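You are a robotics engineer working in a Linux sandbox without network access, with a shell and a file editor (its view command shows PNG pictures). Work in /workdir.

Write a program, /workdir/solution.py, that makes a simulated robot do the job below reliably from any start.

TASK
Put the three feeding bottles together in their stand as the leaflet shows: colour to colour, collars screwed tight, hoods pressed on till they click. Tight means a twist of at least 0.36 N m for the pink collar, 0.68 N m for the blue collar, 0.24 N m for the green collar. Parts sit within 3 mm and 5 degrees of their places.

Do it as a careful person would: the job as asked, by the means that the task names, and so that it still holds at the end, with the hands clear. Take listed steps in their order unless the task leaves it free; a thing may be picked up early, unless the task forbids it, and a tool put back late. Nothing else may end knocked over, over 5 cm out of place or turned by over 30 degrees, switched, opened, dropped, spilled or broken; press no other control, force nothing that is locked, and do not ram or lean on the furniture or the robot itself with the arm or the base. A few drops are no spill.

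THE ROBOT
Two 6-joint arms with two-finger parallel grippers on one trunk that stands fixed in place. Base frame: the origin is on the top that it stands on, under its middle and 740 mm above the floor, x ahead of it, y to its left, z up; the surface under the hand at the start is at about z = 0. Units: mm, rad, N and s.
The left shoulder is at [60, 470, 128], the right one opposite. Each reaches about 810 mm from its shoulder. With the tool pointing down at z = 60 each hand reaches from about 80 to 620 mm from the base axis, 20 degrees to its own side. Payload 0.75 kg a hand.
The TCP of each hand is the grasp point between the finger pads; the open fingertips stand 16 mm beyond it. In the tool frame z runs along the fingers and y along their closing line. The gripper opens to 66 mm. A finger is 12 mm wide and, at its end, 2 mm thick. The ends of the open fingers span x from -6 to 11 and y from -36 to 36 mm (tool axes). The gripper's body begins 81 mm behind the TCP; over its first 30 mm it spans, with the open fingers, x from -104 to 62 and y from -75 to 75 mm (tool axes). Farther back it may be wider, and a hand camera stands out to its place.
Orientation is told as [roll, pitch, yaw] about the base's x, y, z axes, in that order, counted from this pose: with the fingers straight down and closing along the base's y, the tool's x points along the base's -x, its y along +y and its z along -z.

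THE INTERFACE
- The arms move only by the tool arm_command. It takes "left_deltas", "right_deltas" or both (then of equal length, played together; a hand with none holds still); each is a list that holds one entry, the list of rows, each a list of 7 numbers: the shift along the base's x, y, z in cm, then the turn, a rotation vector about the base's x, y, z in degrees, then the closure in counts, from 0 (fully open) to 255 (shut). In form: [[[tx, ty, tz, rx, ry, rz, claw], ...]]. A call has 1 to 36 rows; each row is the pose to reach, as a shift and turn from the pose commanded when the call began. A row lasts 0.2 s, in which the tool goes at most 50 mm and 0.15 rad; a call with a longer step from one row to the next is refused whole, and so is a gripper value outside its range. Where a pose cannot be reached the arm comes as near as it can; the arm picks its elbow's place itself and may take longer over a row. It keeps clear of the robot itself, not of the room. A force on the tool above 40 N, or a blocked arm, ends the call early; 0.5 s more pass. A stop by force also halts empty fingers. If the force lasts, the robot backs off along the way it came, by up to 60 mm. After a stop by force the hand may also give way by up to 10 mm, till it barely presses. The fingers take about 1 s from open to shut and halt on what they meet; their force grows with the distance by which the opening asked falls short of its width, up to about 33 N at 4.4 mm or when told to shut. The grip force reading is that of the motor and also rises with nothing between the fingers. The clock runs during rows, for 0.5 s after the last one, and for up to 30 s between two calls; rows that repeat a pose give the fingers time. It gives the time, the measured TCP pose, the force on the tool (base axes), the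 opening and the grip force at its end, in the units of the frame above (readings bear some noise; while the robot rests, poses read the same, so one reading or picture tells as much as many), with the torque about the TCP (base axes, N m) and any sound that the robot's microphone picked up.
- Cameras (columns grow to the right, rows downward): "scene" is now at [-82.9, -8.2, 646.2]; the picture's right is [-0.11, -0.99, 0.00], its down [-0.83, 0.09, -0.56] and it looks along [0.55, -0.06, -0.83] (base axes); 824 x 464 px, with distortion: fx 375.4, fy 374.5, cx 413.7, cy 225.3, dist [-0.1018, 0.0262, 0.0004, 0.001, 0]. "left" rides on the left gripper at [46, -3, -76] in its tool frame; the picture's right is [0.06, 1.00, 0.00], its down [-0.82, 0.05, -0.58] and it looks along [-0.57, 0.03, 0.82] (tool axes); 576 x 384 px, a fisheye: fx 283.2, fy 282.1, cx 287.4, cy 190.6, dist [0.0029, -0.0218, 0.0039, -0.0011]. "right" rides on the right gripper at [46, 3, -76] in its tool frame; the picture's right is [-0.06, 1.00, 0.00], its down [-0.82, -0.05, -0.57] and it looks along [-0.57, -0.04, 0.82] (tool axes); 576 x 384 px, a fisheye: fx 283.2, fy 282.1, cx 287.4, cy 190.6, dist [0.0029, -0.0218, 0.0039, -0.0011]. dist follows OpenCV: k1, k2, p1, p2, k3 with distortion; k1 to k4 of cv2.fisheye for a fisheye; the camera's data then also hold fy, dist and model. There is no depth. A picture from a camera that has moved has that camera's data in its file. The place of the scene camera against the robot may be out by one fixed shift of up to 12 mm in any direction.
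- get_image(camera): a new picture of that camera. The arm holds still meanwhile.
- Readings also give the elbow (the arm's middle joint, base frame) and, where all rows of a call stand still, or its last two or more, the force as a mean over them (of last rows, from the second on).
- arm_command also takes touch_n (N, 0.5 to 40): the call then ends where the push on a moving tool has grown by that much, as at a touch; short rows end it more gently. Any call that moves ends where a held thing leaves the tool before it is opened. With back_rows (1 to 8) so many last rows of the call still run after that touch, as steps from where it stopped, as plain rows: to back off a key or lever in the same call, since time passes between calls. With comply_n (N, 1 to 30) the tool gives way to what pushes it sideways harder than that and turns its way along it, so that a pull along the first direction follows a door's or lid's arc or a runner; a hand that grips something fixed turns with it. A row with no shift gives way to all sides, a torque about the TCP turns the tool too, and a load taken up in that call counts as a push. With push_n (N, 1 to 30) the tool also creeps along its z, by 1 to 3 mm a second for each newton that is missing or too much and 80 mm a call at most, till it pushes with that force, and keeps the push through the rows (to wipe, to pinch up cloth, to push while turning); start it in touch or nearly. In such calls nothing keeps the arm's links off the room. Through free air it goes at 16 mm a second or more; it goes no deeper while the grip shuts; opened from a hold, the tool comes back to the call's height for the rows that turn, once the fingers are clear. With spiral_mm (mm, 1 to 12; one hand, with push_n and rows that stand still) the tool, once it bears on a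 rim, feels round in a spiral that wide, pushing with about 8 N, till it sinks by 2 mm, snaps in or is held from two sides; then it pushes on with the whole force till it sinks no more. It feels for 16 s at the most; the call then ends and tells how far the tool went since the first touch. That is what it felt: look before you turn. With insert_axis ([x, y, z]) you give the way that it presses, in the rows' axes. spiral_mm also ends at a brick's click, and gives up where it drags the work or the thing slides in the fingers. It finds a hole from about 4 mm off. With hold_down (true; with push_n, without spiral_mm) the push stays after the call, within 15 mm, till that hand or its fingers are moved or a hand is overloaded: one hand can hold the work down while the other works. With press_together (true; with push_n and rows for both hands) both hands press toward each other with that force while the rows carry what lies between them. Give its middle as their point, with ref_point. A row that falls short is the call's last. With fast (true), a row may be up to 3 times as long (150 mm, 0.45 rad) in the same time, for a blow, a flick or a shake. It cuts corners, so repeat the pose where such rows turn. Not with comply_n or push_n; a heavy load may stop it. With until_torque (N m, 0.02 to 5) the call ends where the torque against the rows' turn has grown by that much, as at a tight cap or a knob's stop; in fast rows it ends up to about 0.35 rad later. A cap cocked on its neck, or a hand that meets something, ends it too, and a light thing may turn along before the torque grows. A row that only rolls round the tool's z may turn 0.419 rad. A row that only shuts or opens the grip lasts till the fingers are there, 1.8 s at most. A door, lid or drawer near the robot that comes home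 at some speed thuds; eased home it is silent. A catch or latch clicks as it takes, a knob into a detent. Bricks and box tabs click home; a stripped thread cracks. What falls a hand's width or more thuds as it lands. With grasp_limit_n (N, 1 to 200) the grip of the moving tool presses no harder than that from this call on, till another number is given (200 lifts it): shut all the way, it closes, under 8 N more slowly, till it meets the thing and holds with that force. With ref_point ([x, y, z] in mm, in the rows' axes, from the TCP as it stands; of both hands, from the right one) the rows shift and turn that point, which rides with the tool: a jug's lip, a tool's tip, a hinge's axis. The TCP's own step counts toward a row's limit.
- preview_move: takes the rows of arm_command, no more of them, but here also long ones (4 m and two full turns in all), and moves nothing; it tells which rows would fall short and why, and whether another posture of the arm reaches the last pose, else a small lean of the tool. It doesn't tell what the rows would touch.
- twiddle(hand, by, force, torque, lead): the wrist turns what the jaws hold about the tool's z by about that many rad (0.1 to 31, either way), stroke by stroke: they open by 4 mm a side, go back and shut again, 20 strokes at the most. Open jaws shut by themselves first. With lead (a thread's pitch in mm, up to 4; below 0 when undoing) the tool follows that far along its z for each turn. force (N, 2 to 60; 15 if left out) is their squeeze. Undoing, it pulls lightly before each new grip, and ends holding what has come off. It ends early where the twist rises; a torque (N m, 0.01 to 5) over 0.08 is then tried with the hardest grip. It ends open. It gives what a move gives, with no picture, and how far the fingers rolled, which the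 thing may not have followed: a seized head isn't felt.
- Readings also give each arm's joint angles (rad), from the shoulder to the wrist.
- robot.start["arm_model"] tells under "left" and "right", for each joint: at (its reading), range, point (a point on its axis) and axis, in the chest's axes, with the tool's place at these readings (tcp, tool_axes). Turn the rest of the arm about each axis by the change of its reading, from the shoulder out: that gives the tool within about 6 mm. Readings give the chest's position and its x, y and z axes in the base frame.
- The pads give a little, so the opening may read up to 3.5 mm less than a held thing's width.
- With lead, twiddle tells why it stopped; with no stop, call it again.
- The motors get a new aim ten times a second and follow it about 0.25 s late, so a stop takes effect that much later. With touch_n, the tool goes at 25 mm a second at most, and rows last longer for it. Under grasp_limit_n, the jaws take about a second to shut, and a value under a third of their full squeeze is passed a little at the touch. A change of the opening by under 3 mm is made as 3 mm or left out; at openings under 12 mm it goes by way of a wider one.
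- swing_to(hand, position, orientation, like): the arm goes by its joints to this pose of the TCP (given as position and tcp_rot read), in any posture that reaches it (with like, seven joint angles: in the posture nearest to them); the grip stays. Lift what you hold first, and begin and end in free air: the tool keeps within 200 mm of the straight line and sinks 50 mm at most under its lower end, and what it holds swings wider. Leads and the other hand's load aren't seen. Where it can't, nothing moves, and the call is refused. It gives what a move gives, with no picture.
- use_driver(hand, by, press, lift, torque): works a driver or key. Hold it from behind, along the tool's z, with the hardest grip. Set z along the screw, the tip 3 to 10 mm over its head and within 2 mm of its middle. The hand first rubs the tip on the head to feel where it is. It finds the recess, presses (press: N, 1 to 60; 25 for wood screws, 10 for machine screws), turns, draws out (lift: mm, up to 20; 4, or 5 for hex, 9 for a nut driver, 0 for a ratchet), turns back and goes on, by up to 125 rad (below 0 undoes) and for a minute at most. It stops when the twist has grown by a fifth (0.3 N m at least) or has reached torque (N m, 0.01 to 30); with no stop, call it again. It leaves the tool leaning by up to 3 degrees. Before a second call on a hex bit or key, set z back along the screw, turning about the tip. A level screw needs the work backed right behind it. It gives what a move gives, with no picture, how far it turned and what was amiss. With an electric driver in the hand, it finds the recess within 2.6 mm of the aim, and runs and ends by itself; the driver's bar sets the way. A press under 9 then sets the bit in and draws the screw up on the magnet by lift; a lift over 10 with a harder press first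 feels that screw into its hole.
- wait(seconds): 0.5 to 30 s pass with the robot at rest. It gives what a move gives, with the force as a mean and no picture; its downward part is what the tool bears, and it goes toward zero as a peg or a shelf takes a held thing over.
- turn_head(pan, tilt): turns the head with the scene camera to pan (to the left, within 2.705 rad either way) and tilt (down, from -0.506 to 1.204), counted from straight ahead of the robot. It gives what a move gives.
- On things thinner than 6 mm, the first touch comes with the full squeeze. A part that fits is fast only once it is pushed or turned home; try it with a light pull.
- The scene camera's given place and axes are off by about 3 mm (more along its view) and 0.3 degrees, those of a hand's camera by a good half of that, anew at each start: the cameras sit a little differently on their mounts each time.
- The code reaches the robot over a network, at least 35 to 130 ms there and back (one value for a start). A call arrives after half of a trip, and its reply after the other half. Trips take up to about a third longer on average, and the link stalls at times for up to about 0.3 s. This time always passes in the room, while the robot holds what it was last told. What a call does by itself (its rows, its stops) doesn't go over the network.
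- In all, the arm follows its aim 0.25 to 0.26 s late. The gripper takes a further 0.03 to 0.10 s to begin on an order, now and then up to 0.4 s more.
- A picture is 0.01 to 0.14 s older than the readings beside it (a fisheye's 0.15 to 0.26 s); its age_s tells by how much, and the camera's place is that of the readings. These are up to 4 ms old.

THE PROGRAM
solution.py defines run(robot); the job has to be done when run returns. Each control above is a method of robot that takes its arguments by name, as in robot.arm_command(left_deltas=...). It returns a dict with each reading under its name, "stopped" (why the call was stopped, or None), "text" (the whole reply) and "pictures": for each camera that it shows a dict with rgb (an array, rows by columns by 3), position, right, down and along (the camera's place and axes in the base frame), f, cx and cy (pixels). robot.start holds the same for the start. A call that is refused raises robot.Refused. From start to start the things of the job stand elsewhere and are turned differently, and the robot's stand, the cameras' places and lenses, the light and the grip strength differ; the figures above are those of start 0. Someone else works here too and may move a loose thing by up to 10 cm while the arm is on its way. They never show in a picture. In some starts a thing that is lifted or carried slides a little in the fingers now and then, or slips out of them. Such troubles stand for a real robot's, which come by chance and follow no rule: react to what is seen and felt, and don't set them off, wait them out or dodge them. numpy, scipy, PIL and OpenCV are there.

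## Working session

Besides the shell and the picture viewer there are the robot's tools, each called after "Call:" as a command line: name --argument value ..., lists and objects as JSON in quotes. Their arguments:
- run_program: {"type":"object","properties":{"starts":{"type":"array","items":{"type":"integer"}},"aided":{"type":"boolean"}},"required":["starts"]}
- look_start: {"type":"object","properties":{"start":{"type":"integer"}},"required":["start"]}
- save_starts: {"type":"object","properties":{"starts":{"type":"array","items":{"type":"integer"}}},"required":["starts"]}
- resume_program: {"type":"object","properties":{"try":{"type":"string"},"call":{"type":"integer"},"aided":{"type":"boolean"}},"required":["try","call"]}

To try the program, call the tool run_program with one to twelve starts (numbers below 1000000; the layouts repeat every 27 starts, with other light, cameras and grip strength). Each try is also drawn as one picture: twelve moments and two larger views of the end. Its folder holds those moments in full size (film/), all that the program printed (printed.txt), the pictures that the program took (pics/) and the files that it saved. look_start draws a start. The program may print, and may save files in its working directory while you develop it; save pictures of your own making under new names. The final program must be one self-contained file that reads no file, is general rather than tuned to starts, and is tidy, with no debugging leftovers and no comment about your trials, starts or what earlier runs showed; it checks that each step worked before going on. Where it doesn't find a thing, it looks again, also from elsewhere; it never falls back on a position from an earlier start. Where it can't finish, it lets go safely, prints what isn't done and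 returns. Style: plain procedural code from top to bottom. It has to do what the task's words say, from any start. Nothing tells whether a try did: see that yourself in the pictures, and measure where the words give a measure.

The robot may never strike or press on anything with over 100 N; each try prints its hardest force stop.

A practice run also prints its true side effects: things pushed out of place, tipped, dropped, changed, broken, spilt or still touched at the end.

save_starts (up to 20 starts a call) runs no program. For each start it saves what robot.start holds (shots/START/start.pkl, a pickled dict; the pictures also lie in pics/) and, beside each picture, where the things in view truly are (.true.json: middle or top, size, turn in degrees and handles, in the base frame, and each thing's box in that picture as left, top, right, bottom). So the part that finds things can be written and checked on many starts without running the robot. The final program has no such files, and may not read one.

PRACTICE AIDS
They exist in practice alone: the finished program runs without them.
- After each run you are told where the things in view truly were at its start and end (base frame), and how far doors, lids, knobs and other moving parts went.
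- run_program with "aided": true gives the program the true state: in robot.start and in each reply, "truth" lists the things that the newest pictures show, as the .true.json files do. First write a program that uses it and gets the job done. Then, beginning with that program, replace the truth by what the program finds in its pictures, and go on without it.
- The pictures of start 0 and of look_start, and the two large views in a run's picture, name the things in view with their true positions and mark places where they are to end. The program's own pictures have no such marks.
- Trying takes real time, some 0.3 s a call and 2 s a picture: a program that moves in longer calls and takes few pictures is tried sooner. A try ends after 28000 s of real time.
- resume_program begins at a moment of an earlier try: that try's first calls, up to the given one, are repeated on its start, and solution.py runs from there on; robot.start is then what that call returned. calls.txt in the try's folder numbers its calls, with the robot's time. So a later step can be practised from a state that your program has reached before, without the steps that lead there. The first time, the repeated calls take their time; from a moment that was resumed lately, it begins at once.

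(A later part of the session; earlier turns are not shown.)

```bash
cd /workdir && sed -n 1,330p src/p6*
```

```text
# ---------------------------------------------------------------- keeping track

SURVEY = [(290, 470, 235, 0, -5), (400, 430, 225, 45, 0), (480, 340, 215, -5, 10), (400, 330, 200, 20, 28),
          (320, 290, 235, -35, -5), (520, 290, 215, -110, 8), (470, 215, 235, -140, -6), (420, 190, 215, -55, 0),
          (370, 220, 200, -80, 30)]     # x, y, z, heading and tilt for the left hand; mirrored for the right
PARKED = (310, 440, 235, -65, 3)
WIDTH = {"ring": 4.5, "bottle": 52, "teat": 23, "collar": 54.3, "hood": 53}     # as read when gripped
SQUEEZE = {"ring": 200, "bottle": 200, "teat": 12, "collar": 200, "hood": 22}
CATCH = {"bottle": 22, "teat": 6, "collar": 10.5, "hood": 6}        # how far over its seat a part can hang up
SEATED = {"bottle": 9, "teat": 4.5, "collar": 6.5, "hood": 3.6}     # how high its rim may seem when it is in
HELD_SPREAD = [2.2, 0.7, 2.2, 0.7, 2.5, 0.7]    # a held part can slide along the pads and swing between them


class Setback(Exception):
    """A step didn't work; the job goes on from what is seen then."""


def mirrored(hand, pose):
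    x, y, z, heading, tilt = pose
    side = 1 if hand == "left" else -1
    return np.array([x, side * y, z], float), tool_axes(side * heading, tilt)


def survey(robot):
    """Looks at the table from many sides, to find all things and the errors of arms and cameras."""
    READING.update(robot.start)
    for hand in HANDS:
        (tcp, axes), (place, view_axes) = read_pose(hand), told_pose(robot.start["pictures"][hand])
        MOUNT[hand] = (place - tcp) @ axes, axes.T @ view_axes
    wake(robot)
    READING.update(robot.turn_head(pan=0.0, tilt=0.9))
    views = []
    for step, poses in enumerate(zip((0, 4, 8, 7, 6, 5, 3, 2, 1), range(9))):
        goals = {hand: inverse(ARM[hand], *mirrored(hand, SURVEY[i])) for hand, i in zip(HANDS, poses)}
        drive(robot, {hand: with_lead(hand, paced(hand, [joints_now(hand), goals[hand]])) for hand in HANDS}, rest=2)
        views += [take_view(robot, camera) for camera in ("scene",) * (step < 2) + HANDS]
    calibrate(views)


def forget(*things):
    THINGS[:] = without(THINGS, things)


def as_held(thing, tcp, axes):
    return thing, (thing["foot"] - tcp) @ axes, thing["axis"] @ axes


def hold(hand, things):
    """Notes how things sit in a hand."""
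    HELD[hand] = [as_held(thing, *pose_now(hand)) for thing in things]


def track_held(hand):
    tcp, axes = pose_now(hand)
    for thing, foot, axis in HELD[hand]:
        thing.update(foot=tcp + axes @ foot, axis=axes @ axis)
        if thing["kind"] == "teat":
            thing["squash"] = LEVEL - np.clip(1 - opening_now(hand) / 29, 0, 0.3) * np.outer(axes[:, 1], axes[:, 1])


def best_fit(things, views, spread, axes, guesses):
    """Fits a body from the first guess (a shift and a turn) on, till one fits well; gives the support."""
    start, best = [dict(t) for t in things], (-1, None)
    pivot = np.mean([t["foot"] + t["axis"] * GRIP_HEIGHT[t["kind"]] for t in things], 0)
    for shift, swing in guesses:
        for thing, was in zip(things, start):
            thing.update(was)
        move_things(things, np.array(shift, float), turn(np.radians(swing)), pivot)
        trial = [dict(view) for view in views]
        adjust([(things, spread, axes)], trial, (5, 3, 2))
        score = support(things, trial)[0]
        if score > best[0] + 0.08:
            best = score, [dict(t) for t in things]
        if score > 0.62:
            break
    for thing, fitted in zip(things, best[1] if best[0] > 0.3 else start):
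        thing.update(fitted)
    return best[0]


STAY = [((0, 0, 0), (0, 0, 0))]


def follow_stand(views, scene):
    """Fits the stand, with what is in it, to new pictures, and seeks it if it has been moved."""
    group = without([t for t in THINGS if t["kind"] == "ring" or t["ring"]], carried())
    if len(group) < 3 or support(group, views)[1] < 0.5:
        return
    spread = [2, 2, 0.2, 0.05, 0.05, 1]
    if best_fit(group, views, spread, LEVEL, STAY) > 0.45:
        return
    guesses, pivot = [], np.mean([t["foot"] for t in group], 0)
    for yaw in range(-40, 41, 5):
        moved = [dict(t) for t in group]
        move_things(moved, np.zeros(3), about(2, np.radians(yaw)), pivot)
        before, THINGS[:] = list(THINGS), without(THINGS, group) + moved
        merit = slide_to_colours(scene, moved, 120)
        THINGS[:] = before
        guesses.append((merit, (np.mean([t["foot"] for t in moved], 0) - pivot, (0, 0, yaw))))
    guesses = STAY + [guess for _, guess in sorted(guesses, key=lambda g: -g[0])[:3]]
    if best_fit(group, views, [6, 6, 0.2, 0.05, 0.05, 4], LEVEL, guesses) < 0.3:
        if len(group) == 3:
            forget(*group)
        raise Setback("the stand isn't where it was")


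def fit_on_seat(part, views):
    """Fits a part that may sit in its seat, hang above it or be perched on it askew; gives the support."""
    catch = CATCH[part["kind"]] * UP
    askew = [(0.6 * catch, (12 * np.cos(a), 12 * np.sin(a), 0)) for a in np.arange(6) * np.pi / 3]
    return best_fit([part], views, [2, 2, 2, 3, 3, 0.1], LEVEL, STAY + [(catch, (0, 0, 0))] + askew)


def seek(views):
    """Looks for missing things, standing or fallen, on the table and on top of the stacks."""
    for ring in rings():
        for kind in PARTS[len(stack_of(ring["colour"])):][:1]:
            part = dict(seat_of(kind, ring), ring=None, unsure=True)
            if (kind, part["colour"]) in missing() and not any(is_over(t, ring) for t in loose_parts()):
                if fit_on_seat(part, views) > 0.55 and support([part], views)[1] > 0.2:
                    THINGS.append(part)
    search(views, fallen=True)


def find_again(part, views):
    """Seeks a loose part afresh; gives it as it is found, and takes the finding out of THINGS again."""
    others = without(THINGS, [part])
    forget(part)
    seek(views)
    found = [t for t in without(THINGS, others) if name_of(t) == name_of(part)]
    nearest = sorted(found, key=lambda t: np.linalg.norm(middle_of(t) - middle_of(part)))[:1]
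    forget(*nearest)
    THINGS.append(part)
    return nearest[0] if nearest else None


def look(robot, hand):
    """Takes pictures with a hand, the head and the other hand, and follows up whatever has been moved."""
    track_held(hand)
    views = [take_view(robot, camera) for camera in (hand, "scene", OTHER[hand])]
    views[1]["play"] = views[2]["play"] = 2.5
    follow_stand(views, views[1])
    for part in loose_parts():
        score, seen = support([part], views[1:2])
        if seen > 0.25 and score > 0.55:
            part["shown"] = True
        elif seen > 0.3 and score < 0.22 and part.get("shown") and support([part], views)[0] < 0.4:
            found = find_again(part, views)
            if found and np.linalg.norm(middle_of(found) - middle_of(part)) > 8:
                part.update(found)
    return views


def refit(part, views):
    """Measures a loose part from close by."""
    spread = np.clip(rest_body(part)[1], [0, 0, 1.5, 0, 0, 0], [4, 4, 1.5, 3, 3, 3])
    score = best_fit([part], views, spread, LEVEL, STAY)
    if min(score, support([part], views[:1])[0]) < 0.42 or part.get("unsure"):
        found = find_again(part, views)
        if found:
            part.update(found, unsure=np.linalg.norm(middle_of(found) - views[0]["place"]) > 230)
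        elif not (part.get("unsure") and score > 0.6):
            forget(part)
            raise Setback(f"the {name_of(part)} isn't where it was")


def check_hold(hand, view):
    """Measures how the carried part sits in the fingers, where it may have slid; whether the picture shows it."""
    part, axes = HELD[hand][0][0], pose_now(hand)[1]
    if opening_now(hand) < 0.4 * WIDTH[part["kind"]]:
        raise Setback(f"the {name_of(part)} has slipped out")
    guesses = STAY + [(-drop * UP, swing * axes[:, 1]) for drop, swing in
                      ((6, 0), (0, 12), (0, -12), (12, 0), (6, 14), (6, -14), (0, 26), (0, -26), (20, 0))]
    score = best_fit([part], [view], HELD_SPREAD, axes, guesses)
    hold(hand, [part])
    return score > 0.3


def check_stack(colour, views):
    """Makes sure that what was last put over a ring is still there."""
    for top in stack_of(colour)[-1:]:
        score, seen = support([top], views)
        if seen > 0.6 and score < 0.2 and fit_on_seat(dict(top), views) < 0.4:
            forget(top)
            raise Setback(f"the {name_of(top)} has gone from its seat")


def seat_seen(part, colour, views, spread, axes):
    """Fits a part together with what it goes onto; gives its seat as these pictures show it."""
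    base = without(stack_of(colour), [part]) or [ring_of(colour)]
    kept = [dict(thing) for thing in base]
    adjust([([part], spread, axes), (base, [3, 3, 2, 0.7, 0.7, 0.01], LEVEL)], [dict(v) for v in views], (4, 3, 2))
    seat = dict(seat_of(part["kind"], ring_of(colour)), foot=base[0]["foot"] + base[0]["axis"] * SEAT[part["kind"]])
    for thing, was in zip(base, kept):
        thing.update(was)
    return seat


def sits_in(part, seat, slack):
    """Whether a part is in its seat, going by the highest point of its rim."""
    off = part["foot"] - seat["foot"]
    rim = off[2] + RADIUS[part["kind"]] * np.radians(lean_of(part["axis"]))
    return off[2] > -7 and rim < SEATED[part["kind"]] + slack and np.linalg.norm(off[:2]) < 5 + slack


def check_seated(part, colour, views):
    """Finds from pictures whether a part that is not held sits in its seat, and notes it if so."""
    seated = sits_in(part, seat_seen(part, colour, views, [2, 2, 2, 3, 3, 0.1], LEVEL), 0.8)
    part.update(seat_of(part["kind"], ring_of(colour)) if seated else {"ring": None})
    return seated


# ---------------------------------------------------------------- moving about

def unless_stopped(reason):
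    if reason:
        raise Setback(reason)


def travel(robot, hand, tcp, axes, first_try=True):
    """Moves a hand to a pose by a free way, for which the other hand may have to give way."""
    goal, other = inverse(ARM[hand], tcp, axes), OTHER[hand]
    apart = ball_gaps(*arm_balls(hand, goal, 66), *arm_balls(other, joints_now(other), 60))
    corners = route(hand, goal) if apart > 3 else None
    if corners is None and first_try and not CLAW[other]:
        travel(robot, other, *mirrored(other, PARKED), False)
        return travel(robot, hand, tcp, axes, False)
    if corners is None:
        raise Setback(f"no free way for the {hand} arm")
    TRIM[hand], CLAW[hand] = np.zeros(6), CLAW[hand] if HELD[hand] else 0
    if hand in ADRIFT:
        command_anew(robot, hand, joints_now(hand))
    unless_stopped(drive(robot, {hand: with_lead(hand, paced(hand, corners))}, rest=2))
    place, turned = pose_now(hand)
    if hand in ADRIFT or np.linalg.norm(place - tcp) > 8 or np.linalg.norm(turn_vector(turned @ axes.T)) > 0.045:
        command_anew(robot, hand, goal)
    if np.linalg.norm(pose_now(hand)[0] - tcp) > 25:
        raise Setback(f"the {hand} arm is held up")


def park(robot, hand):
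    tcp, axes = mirrored(hand, PARKED)
    if np.linalg.norm(pose_now(hand)[0] - tcp) > 20:
        travel(robot, hand, tcp, axes)


def stand_by(robot, hand, goal, poses):
    """Keeps a hand clear of some poses of the other; it watches what is put on top of a bottle."""
    joints = watching_joints(hand, goal, poses) if goal["ring"] and goal["kind"] != "bottle" else None
    if joints is None:
        park(robot, hand)
    elif np.abs(joints - joints_now(hand)).max() > 0.03:
        travel(robot, hand, *forward(ARM[hand], joints)[:2])


def come_near(robot, hand, tcp, axes):
    """Brings a hand to where its approach to a pose begins, and looks from there."""
    travel(robot, hand, tcp - APPROACH * axes[:, 2], axes)
    return look(robot, hand)


def reach_in(robot, hand, tcp, axes, opening):
    CLAW[hand] = claw_for(opening)
    unless_stopped(glide(robot, hand, tcp, axes, rest=0))
    if np.linalg.norm(settle(robot, hand, GRIP_POINT, tcp + axes @ GRIP_POINT, 1.6, 2)) > 7:
        raise Setback(f"something is in the {hand} hand's way")


def close_on(robot, hand, kind, squeeze):
    set_grip(robot, hand, 255, squeeze)
    if abs(opening_now(hand) - WIDTH[kind]) > (4 if kind == "teat" else 3):
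        set_grip(robot, hand, 255, squeeze)
    if abs(opening_now(hand) - WIDTH[kind]) > (7 if kind == "teat" else 3.5):
        raise Setback(f"the {hand} hand didn't get hold of the {kind}")


def let_go(robot, hand, opening=66):
    """Opens a hand and draws it back along its fingers."""
    track_held(hand)
    for thing, _, _ in HELD[hand]:
        thing.pop("squash", None)
    HELD[hand] = []
    set_grip(robot, hand, claw_for(opening))
    tcp, axes = pose_now(hand)
    glide(robot, hand, tcp - APPROACH * axes[:, 2] + 2 * UP, axes)


def lift(robot, hand, height):
    tcp, axes = pose_now(hand)
    unless_stopped(glide(robot, hand, tcp + height * UP, axes))
    track_held(hand)


# ---------------------------------------------------------------- handling things

def pick_up(robot, hand, part, axes):
    """Takes a loose part, from where the approach begins, and lifts it."""
    reach_in(robot, hand, grip_tcp(part, axes), axes, OPENING[part["kind"]])
    part["from"] = {key: part[key] for key in ("kind", "colour", "foot", "axis", "ring")}
    close_on(robot, hand, part["kind"], SQUEEZE[part["kind"]])
    tcp, axes = pose_now(hand)
    part["foot"] = part["foot"] + axes[:, 1] * ((tcp - grip_tcp(part, axes)) @ axes[:, 1])
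    hold(hand, [part])
    lift(robot, hand, LIFT[part["kind"]])
    check_hold(hand, take_view(robot, hand))


def sight(robot, hand, goal):
    """Measures the carried part against its goal; gives the goal as it now is."""
    views = look(robot, hand)
    part, seen = HELD[hand][0][0], check_hold(hand, views[0])
    if not goal["ring"]:
        return goal
    if not seen:
        raise Setback(f"can't see how the {name_of(part)} sits in the hand")
    if part["foot"][2] > goal["foot"][2] + 30:
        check_stack(goal["ring"], views)
    seat = seat_seen(part, goal["ring"], views, HELD_SPREAD, pose_now(hand)[1])
    hold(hand, [part])
    return seat


def is_lined_up(part, goal):
    return np.linalg.norm((part["foot"] - goal["foot"])[:2]) < 10 and part["axis"] @ goal["axis"] > 0.99


def hover_over(robot, hand, goal):
    """Carries the part to above its goal, also if the stand is moved meanwhile; gives the goal as it then is."""
```

```bash
cd /workdir && sed -n 331,700p src/p6*; cat src/p7*
```

```text
    for _ in range(4):
        pose = placing_pose(hand, goal, *HELD[hand][0])
        if pose is None:
            break
        stand_by(robot, OTHER[hand], goal, [pose])
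        travel(robot, hand, pose[0] + LIFT[goal["kind"]] * UP, pose[1])
        goal = sight(robot, hand, goal)
        if is_lined_up(HELD[hand][0][0], goal):
            return goal
    raise Setback(f"can't bring the {goal['kind']} to its place")


def line_up(robot, hand, goal, height):
    """Brings the carried part, straight, to a height over its goal; gives the tool axes for that."""
    _, foot, axis = HELD[hand][0]
    axes = pose_now(hand)[1]
    axes = turn(np.cross(axes @ axis, goal["axis"])) @ axes
    unless_stopped(glide(robot, hand, goal["foot"] + height * UP - axes @ foot, axes, step=12, rest=0))
    return axes


def lower(robot, hand, goal, height):
    """Lowers the carried part straight down to a height over its goal; gives the height that it comes to."""
    track_held(hand)
    part, (tcp, axes) = HELD[hand][0][0], pose_now(hand)
    drop = part["foot"][2] - goal["foot"][2] - height
    change = inverse(ARM[hand], tcp - drop * UP, axes) - inverse(ARM[hand], tcp, axes)
    unless_stopped(nudge(robot, hand, change, int(abs(drop) / 4) + 1))
    track_held(hand)
    return part["foot"][2] - goal["foot"][2]


def wiggle(robot, hand, seat, axes, radius):
    """Circles with a part that hangs on a rim, pressing lightly; gives the height that it comes to."""
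    part, foot, _ = HELD[hand][0]
    angles = np.arange(1, 12) * np.pi / 4
    circle = np.column_stack([np.cos(angles), np.sin(angles), 0 * angles]) * np.r_[0.6, [1] * 8, 0.6, 0][:, None]
    centre = np.append(seat["foot"][:2], max(part["foot"][2] - 3, seat["foot"][2]))
    path = inverse(ARM[hand], centre + radius * circle - axes @ foot, axes)
    unless_stopped(drive(robot, {hand: with_lead(hand, path, -2.5 * UP)}))
    track_held(hand)
    return part["foot"][2] - seat["foot"][2]


def insert(robot, hand, seat):
    """One try at sliding the carried part down into its seat."""
    catch = CATCH[seat["kind"]]
    axes = line_up(robot, hand, seat, catch + 5)
    settle(robot, hand, HELD[hand][0][1], seat["foot"] + (catch + 5) * UP, 0.8, 3)
    if catch > 8:
        height = lower(robot, hand, seat, catch - 8)
        for radius in (2, 3.5):
            if height > catch - 3.2:
                height = wiggle(robot, hand, seat, axes, radius)
        if height > catch - 3.2 or height < 1.5:
            return
    lower(robot, hand, seat, -2)


def put_in(robot, hand, seat):
    """Puts the carried part into its seat, and lets go once the pictures show that it is in."""
    part, colour = HELD[hand][0][0], seat["ring"]
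    seat = hover_over(robot, hand, seat)
    SOUNDS.clear()
    for attempt in range(7):
        insert(robot, hand, seat)
        seat = sight(robot, hand, seat)
        part["clicked"] = part["kind"] == "hood" and heard_click()
        if part["clicked"] or sits_in(part, seat, 0.35 * attempt):
            break
        if attempt % 3 == 2 or not is_lined_up(part, seat):
            lift(robot, hand, LIFT[part["kind"]] - 10)
            seat = hover_over(robot, hand, seat)
    else:
        raise Setback(f"the {name_of(part)} doesn't go into its seat")
    let_go(robot, hand, OPENING[part["kind"]])
    part.update(seat_of(part["kind"], ring_of(colour)), shown=False)
    views = look(robot, hand)
    if not part["clicked"] and fit_on_seat(part, views) < 0.3:
        forget(part)
        raise Setback(f"the {name_of(part)} isn't on its seat")
    if not part["clicked"] and not check_seated(part, colour, views):
        raise Setback(f"the {name_of(part)} doesn't sit right")


def put_down(robot, hand, place):
    """Sets the carried part down on the table."""
    part = HELD[hand][0][0]
    hover_over(robot, hand, place)
    if not is_vacant(place):
        raise Setback("something lies where the part was to go")
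    line_up(robot, hand, place, 3)
    lower(robot, hand, place, -2)
    let_go(robot, hand, OPENING[part["kind"]])
    part.update(place, shown=False)
    refit(part, look(robot, hand))


def transfer(robot, part, goal):
    """Brings a loose part to a place on the table or into its seat."""
    _, hand, axes = best_link(part, goal, THINGS)
    tcp, axis = grip_tcp(part, axes), part["axis"]
    placing = placing_pose(hand, goal, *as_held(part, tcp, axes))
    stand_by(robot, OTHER[hand], goal, [(tcp, axes)] + ([placing] if placing else []))
    views = come_near(robot, hand, tcp, axes)
    refit(part, views)
    if goal["ring"] and is_over(part, goal) and check_seated(part, goal["ring"], views):
        return
    axes = turn(np.cross(axis, part["axis"])) @ axes
    moved = np.linalg.norm(grip_tcp(part, axes) - tcp) > 8 or axis @ part["axis"] < 0.95
    if moved or not rate_at(hand, part, grip_tcp(part, axes)[None], axes[None], THINGS, -1).any():
        raise Setback(f"the {name_of(part)} needs another grip")
    pick_up(robot, hand, part, axes)
    (put_in if goal["ring"] else put_down)(robot, hand, goal)


def set_stand_down(robot, hand, tcp, axes):
    stand = rings()
    unless_stopped(glide(robot, hand, tcp - 2 * UP, axes, step=12))
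    let_go(robot, hand, OPENING["ring"])
    for ring in stand:
        ring.update(foot=np.append(ring["foot"][:2], PLATE_TOP), axis=UP, carried=True)
    views = look(robot, hand)
    adjust([rest_body(ring) for ring in stand], views, (3, 2))


def carry_stand(robot, goal):
    """Takes the empty stand by the wall of its middle ring and sets it down elsewhere."""
    merit, hand, start, end = stand_link(goal)
    if not merit:
        raise Setback("no grip on the stand")
    stand = rings()
    before = stand[1]["foot"]
    park(robot, OTHER[hand])
    come_near(robot, hand, *start)
    shift = stand[1]["foot"] - before
    if np.linalg.norm(shift) > 6:
        raise Setback("the stand has been moved")
    reach_in(robot, hand, start[0] + shift, start[1], OPENING["ring"])
    close_on(robot, hand, "ring", SQUEEZE["ring"])
    hold(hand, stand)
    stand[0]["from"] = start
    unless_stopped(glide(robot, hand, start[0] + LIFT["ring"] * UP, start[1], rest=0))
    travel(robot, hand, end[0] + LIFT["ring"] * UP, end[1])
    look(robot, hand)
    if any(off_stand(hull_points(part), goal).min() < 52 for part in loose_parts()):
        raise Setback("something lies where the stand was to go")
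    set_stand_down(robot, hand, *end)


# ---------------------------------------------------------------- screwing and pressing

TIGHT = {"pink": 0.36, "blue": 0.68, "green": 0.24}     # N m
SCREW_PUSH = 20     # N; without it the thread jams before the collar is down


def heading_now(hand, near):
    across = pose_now(hand)[1][:, 1]
    return near + (np.degrees(np.arctan2(-across[0], across[1])) - near + 180) % 360 - 180


def twist_on(hand, ring):
    """The torque about a bottle's axis with which a hand is pushed anticlockwise."""
    lever = (pose_now(hand)[0] - ring["foot"]) / 1000
    return READING[hand + "_ft_torque"][2] + np.cross(lever, READING[hand + "_force"])[2]


def around_collar(plan, collar, headings, pushes):
    """Commands that take the turning hand through some headings about a collar, pressing down on it."""
    axes = tool_axes(np.array(headings, float), plan["tilt"])
    joints = inverse(ARM[plan["turner"]], grip_tcp(collar, axes), axes)
    return {plan["turner"]: with_lead(plan["turner"], joints, -np.outer(pushes + np.zeros(len(joints)), UP))}


def screw_stroke(robot, plan, collar):
    """Turns the gripped collar clockwise through one stroke, or till it is tight; gives the heading reached."""
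    hand, need = plan["turner"], TIGHT[collar["colour"]]
    heading, last = plan["first"], plan["first"] - plan["stroke"]
    unless_stopped(drive(robot, around_collar(plan, collar, [heading] * 2, np.array([0.5, 1]) * SCREW_PUSH), rest=0))
    while heading > last - 8 * bool(collar["wary"]) + 0.1:
        if collar["wary"]:
            heading -= 2.5
            if drive(robot, around_collar(plan, collar, [heading], SCREW_PUSH)):
                return heading_now(hand, heading)
        else:
            pace = 7.5 if collar["turned"] + plan["stroke"] < 0.85 * THREAD_TURN else 4.5
            headings = np.linspace(heading, last, int((heading - last) / pace) + 2)[1:]
            reason = drive(robot, around_collar(plan, collar, headings, SCREW_PUSH), rest=0, until_torque=0.2)
            heading = heading_now(hand, last) if reason else last
            if reason == OUT_OF_REACH:
                break
            if reason:
                collar["wary"] = 6
                continue
        own = twist_on(hand, collar)
        twist = (own - twist_on(OTHER[hand], collar)) / 2
        if twist >= need + 0.15 and own >= need + 0.18:
            collar["tight"] = True
            break
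        collar["wary"] = 4 if twist > 0.25 else max(collar["wary"] - 1, 0)
    return heading


def screw_collar(robot, ring, plan):
    """Holds a bottle with one hand and screws its collar tight with the other."""
    turner, holder = plan["turner"], OTHER[plan["turner"]]
    collar, before = stack_of(ring["colour"])[2], ring["foot"]
    hold_offset = plan["hold_height"] * UP - plan["hold_axes"] @ GRIP_POINT
    axes = tool_axes(plan["first"], plan["tilt"])
    park(robot, turner)
    come_near(robot, holder, ring["foot"] + hold_offset, plan["hold_axes"])
    if np.linalg.norm(ring["foot"] - before) > 6:
        raise Setback("the stand has been moved")
    reach_in(robot, holder, ring["foot"] + hold_offset, plan["hold_axes"], 66)
    close_on(robot, holder, "bottle", 200)
    come_near(robot, turner, grip_tcp(collar, axes), axes)
    reach_in(robot, turner, grip_tcp(collar, axes), axes, 66)
    collar.setdefault("turned", 0)
    collar["wary"] = 0
    for _ in range(int(2 * THREAD_TURN / plan["stroke"]) + 2):
        close_on(robot, turner, "collar", 200)
        heading = screw_stroke(robot, plan, collar)
        collar["turned"] += plan["first"] - heading_now(turner, heading)
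        sunk = THREAD_DEPTH * np.clip(collar["turned"] / THREAD_TURN, 0, 1)
        collar["foot"] = np.append(collar["foot"][:2], ring["foot"][2] + SEAT["collar"] - sunk)
        heading -= 2 * bool(collar["wary"])
        back = np.linspace(heading, plan["first"], int(abs(plan["first"] - heading) / 7.5) + 2)[1:]
        headings = [heading] * 5 + ([] if collar.get("tight") else list(back))
        pushes, claws = np.zeros(len(headings)), np.zeros(len(headings))
        pushes[0], claws[:2] = SCREW_PUSH / 2, 255
        unless_stopped(drive(robot, around_collar(plan, collar, headings, pushes), rest=0, claws=claws))
        if collar.get("tight"):
            break
        if turner in ADRIFT:
            command_anew(robot, turner, inverse(ARM[turner], grip_tcp(collar, axes), axes))
    else:
        raise Setback(f"the {name_of(collar)} doesn't get tight")
    let_go(robot, turner)
    let_go(robot, holder)
    park(robot, turner)
    look(robot, holder)


def heard_click():
    return any(word in sound for sound in SOUNDS for word in ("snap", "click"))


def press_hood(robot, hood):
    """Grips a hood that has been laid on and presses it down, harder and harder, till it clicks."""
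    tilts, headings = combinations(TILTS, HEADINGS)
    choices = []
    for hand in HANDS:
        aslant = np.abs(np.sin(np.radians(headings - bearing(hand, hood["foot"]))))
        merit = grip_table(hand, hood, THINGS).ravel() * np.exp(-np.abs(tilts) * (1 + 2 * aslant) / 70)
        choices.append((merit.max(), hand, GRIPS[merit.argmax()]))
    merit, hand, axes = max(choices, key=lambda c: c[0])
    if not merit:
        raise Setback(f"no grip on the {name_of(hood)}")
    before = hood["foot"]
    stand_by(robot, OTHER[hand], hood, [(grip_tcp(hood, axes), axes)])
    come_near(robot, hand, grip_tcp(hood, axes), axes)
    if np.linalg.norm(hood["foot"] - before) > 6:
        raise Setback("the stand has been moved")
    reach_in(robot, hand, grip_tcp(hood, axes), axes, 66)
    close_on(robot, hand, "hood", 24 + 5 * hood.get("presses", 0))
    hood["presses"] = hood.get("presses", 0) + 1
    SOUNDS.clear()
    joints = joints_now(hand)[None]
    for push in (10, 17, 23, 28, 33, 38, 44):
        if drive(robot, {hand: with_lead(hand, joints, -push * UP)}) or heard_click():
            break
    hood["clicked"] = heard_click()
    drive(robot, {hand: with_lead(hand, joints.repeat(2, 0), np.outer([-8, 0], UP))}, rest=0)
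    let_go(robot, hand)
    look(robot, hand)
    if not hood["clicked"]:
        raise Setback(f"the {name_of(hood)} hasn't clicked")


# ---------------------------------------------------------------- the job

TIME_ALLOWED = 2400     # s
NOT_FOUND = []          # what was still missing after the last look around


def look_around(robot):
    """Looks for what is missing, with the head and then from place after place with the hands."""
    for hand in HANDS:
        park(robot, hand)
    views = [take_view(robot, camera) for camera in ("scene",) + HANDS]
    seek(views)
    for i, hand in product((4, 7, 2, 5, 1, 0, 3, 6), HANDS):
        pose = mirrored(hand, SURVEY[i])
        if missing() and travel_gaps(hand, inverse(ARM[hand], *pose)) > 15:
            travel(robot, hand, *pose)
            views = views[:1] + views[-2:] + [take_view(robot, hand)]
            seek(views[::-1])
    NOT_FOUND[:] = missing()


def put_back(robot, hand):
    """Sets down what a hand holds, where it came from or at another free place; or notes that it has slipped out."""
    held = [thing for thing, _, _ in HELD[hand]]
    part, kind = held[0], held[0]["kind"]
    set_grip(robot, hand, 255, SQUEEZE[kind])
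    if opening_now(hand) < 0.4 * WIDTH[kind]:
        HELD[hand] = []
        part.pop("squash", None)
        forget(*held)
        READING.update(robot.wait(seconds=2))
        return
    if travel_gaps(hand, joints_now(hand)) < 5:
        lift(robot, hand, LIFT[kind] - 10)
    if kind == "ring":
        travel(robot, hand, part["from"][0] + LIFT[kind] * UP, part["from"][1])
        return set_stand_down(robot, hand, *part["from"])
    check_hold(hand, take_view(robot, hand))
    lying = postures(kind, True)[2::3]
    for axes in ([UP], [unit(UP + 0.16 * axis) for axis in lying], lying):
        for place in [part["from"]] + free_places(part, rings(), axes, [hand]):
            if is_vacant(place) and placing_pose(hand, place, *HELD[hand][0]):
                return put_down(robot, hand, place)


def recover(robot, hand):
    """Frees a hand after a setback; what can't be put back is let down as far as there is room."""
    for _ in range(3):
        if HELD[hand]:
            attempt(robot, put_back, hand)
    if HELD[hand]:
        tcp, axes = pose_now(hand)
        path = line_to(hand, tcp * [1, 1, 0], axes, 2)
        free = np.cumprod(travel_gaps(hand, path) > 0).sum()
        drive(robot, {hand: with_lead(hand, paced(hand, path[:max(free, 2)], 8))})
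        forget(*[thing for thing, _, _ in HELD[hand]])
    if CLAW[hand] > 0 or travel_gaps(hand, joints_now(hand)) < 5:
        let_go(robot, hand, min(opening_now(hand) + 20, 66))


def attempt(robot, step, *arguments):
    """Carries out a step; whether it went without a setback."""
    try:
        step(robot, *arguments)
        return True
    except Exception as setback:
        print("Setback:", setback)
        return False


def persist(robot, step, *arguments):
    """Carries out a step once all things have been looked for, and tries again after setbacks."""
    for _ in range(7):
        if READING["clock"] > TIME_ALLOWED:
            return
        searched = missing() == NOT_FOUND or attempt(robot, look_around)
        if searched and (len(rings()) < 3 or attempt(robot, step, *arguments)):
            return
        for hand in sorted(HANDS, key=lambda h: -pose_now(h)[0][2]):
            attempt(robot, recover, hand)


def move_aside(robot, part, stand):
    """Moves a part, or else a neighbour that hems it in, to a place where it can wait; whether it could."""
    nearest = sorted(loose_parts(), key=lambda t: np.linalg.norm(middle_of(t) - middle_of(part)))
    neighbours = [t for t in nearest[1:3] if np.linalg.norm(middle_of(t) - middle_of(part)) < 140]
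    for thing, lying in [(part, False)] + [(t, False) for t in neighbours] + [(part, True)]:
        place = waiting_place(thing, stand, lying) if thing.get("moves", 0) < 3 else None
        if place:
            thing["moves"] = thing.get("moves", 0) + 1
            transfer(robot, thing, place)
            return True
    return False


def set_up_stand(robot):
    """Puts the empty stand where both hands can work on all three bottles, and clears its surroundings."""
    if any(thing["ring"] for thing in THINGS):
        return
    goal = None if fit_for_work(rings(), 0.6 if rings()[0].get("carried") else 1) else best_stand_place()
    if goal:
        for part in loose_parts():
            if in_the_way(part, goal):
                move_aside(robot, part, goal)
        if any(off_stand(hull_points(part), goal).min() < 55 for part in loose_parts()):
            raise Setback("the stand's new place isn't clear")
        carry_stand(robot, goal)
        if not fit_for_work(rings(), 0.6):
            raise Setback("the stand doesn't stand well")
    for part in loose_parts():
        if in_the_way(part, rings()):
            move_aside(robot, part, rings())


def part_for(seat):
    """The loose part that had best go to a seat; the teats are shared out among the bottles that lack one."""
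    parts = [t for t in loose_parts() if name_of(t) == name_of(seat)]
    if len(parts) < 2:
        return parts[0] if parts else None
    seats = [seat] + [seat_of("teat", ring) for ring in rings()
                      if ring["colour"] != seat["ring"] and len(stack_of(ring["colour"])) < 2]
    worth = [[np.log1p(best_link(part, s, THINGS)[0]) + 9 * is_over(part, s) for part in parts] for s in seats[:len(parts)]]
    part = parts[linear_sum_assignment(worth, maximize=True)[1][0]]
    part["for"] = seat["ring"]
    return part


def seat_part(robot, kind, colour):
    """Puts the part of a kind into its seat over the ring of a colour, if it is that part's turn there."""
    stack = stack_of(colour)
    if len(stack) != PARTS.index(kind) or (kind == "hood" and not stack[2].get("tight")):
        return
    for _ in range(4):
        seat = seat_of(kind, ring_of(colour))
        part = part_for(seat)
        if part and best_link(part, seat, THINGS)[0] > 0:
            return transfer(robot, part, seat)
        if not part or not move_aside(robot, part, rings()):
            return


def tighten(robot, colour):
    """Screws a collar tight, after moving aside any part that would be in the hands' way."""
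    stack, ring = stack_of(colour), ring_of(colour)
    if len(stack) != 3 or stack[2].get("tight"):
        return
    plan, unhindered = screw_plan(ring, THINGS), screw_plan(ring, without(THINGS, loose_parts()))
    if unhindered and (not plan or plan["hold_merit"] < 0.5 * unhindered["hold_merit"]):
        wrist = ring["foot"] - 120 * unhindered["hold_axes"][:, 2]
        if move_aside(robot, min(loose_parts(), key=lambda t: np.linalg.norm(middle_of(t) - wrist)), rings()):
            plan = screw_plan(ring, THINGS)
    if not plan:
        raise Setback(f"no room to screw the {colour} collar")
    screw_collar(robot, ring, plan)


def click_hood(robot, colour):
    stack = stack_of(colour)
    if len(stack) == 4 and not stack[3].get("clicked") and stack[3].get("presses", 0) < 3:
        press_hood(robot, stack[3])


def left_to_do():
    undone = []
    for colour in COLOURS:
        stack = stack_of(colour)
        undone += [f"the {kind} of the {colour} bottle isn't in place" for kind in PARTS[len(stack):]]
        undone += [f"the {name_of(t)} isn't {state}" for t in stack
                   for kind, state in (("collar", "tight"), ("hood", "clicked")) if t["kind"] == kind and not t.get(state)]
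    return undone


def run(robot):
    survey(robot)
    persist(robot, set_up_stand)
    for _ in range(2):
        for kind, _, colour in product(PARTS[:3], range(2), COLOURS):
            persist(robot, seat_part, kind, colour)
        for colour in COLOURS:
            persist(robot, tighten, colour)
        for _, colour in product(range(2), COLOURS):
            persist(robot, seat_part, "hood", colour)
            persist(robot, click_hood, colour)
        if left_to_do() and missing():
            NOT_FOUND.clear()
    for hand in HANDS * 2:
        attempt(robot, park, hand)
    for undone in left_to_do():
        print("Not done:", undone)
```

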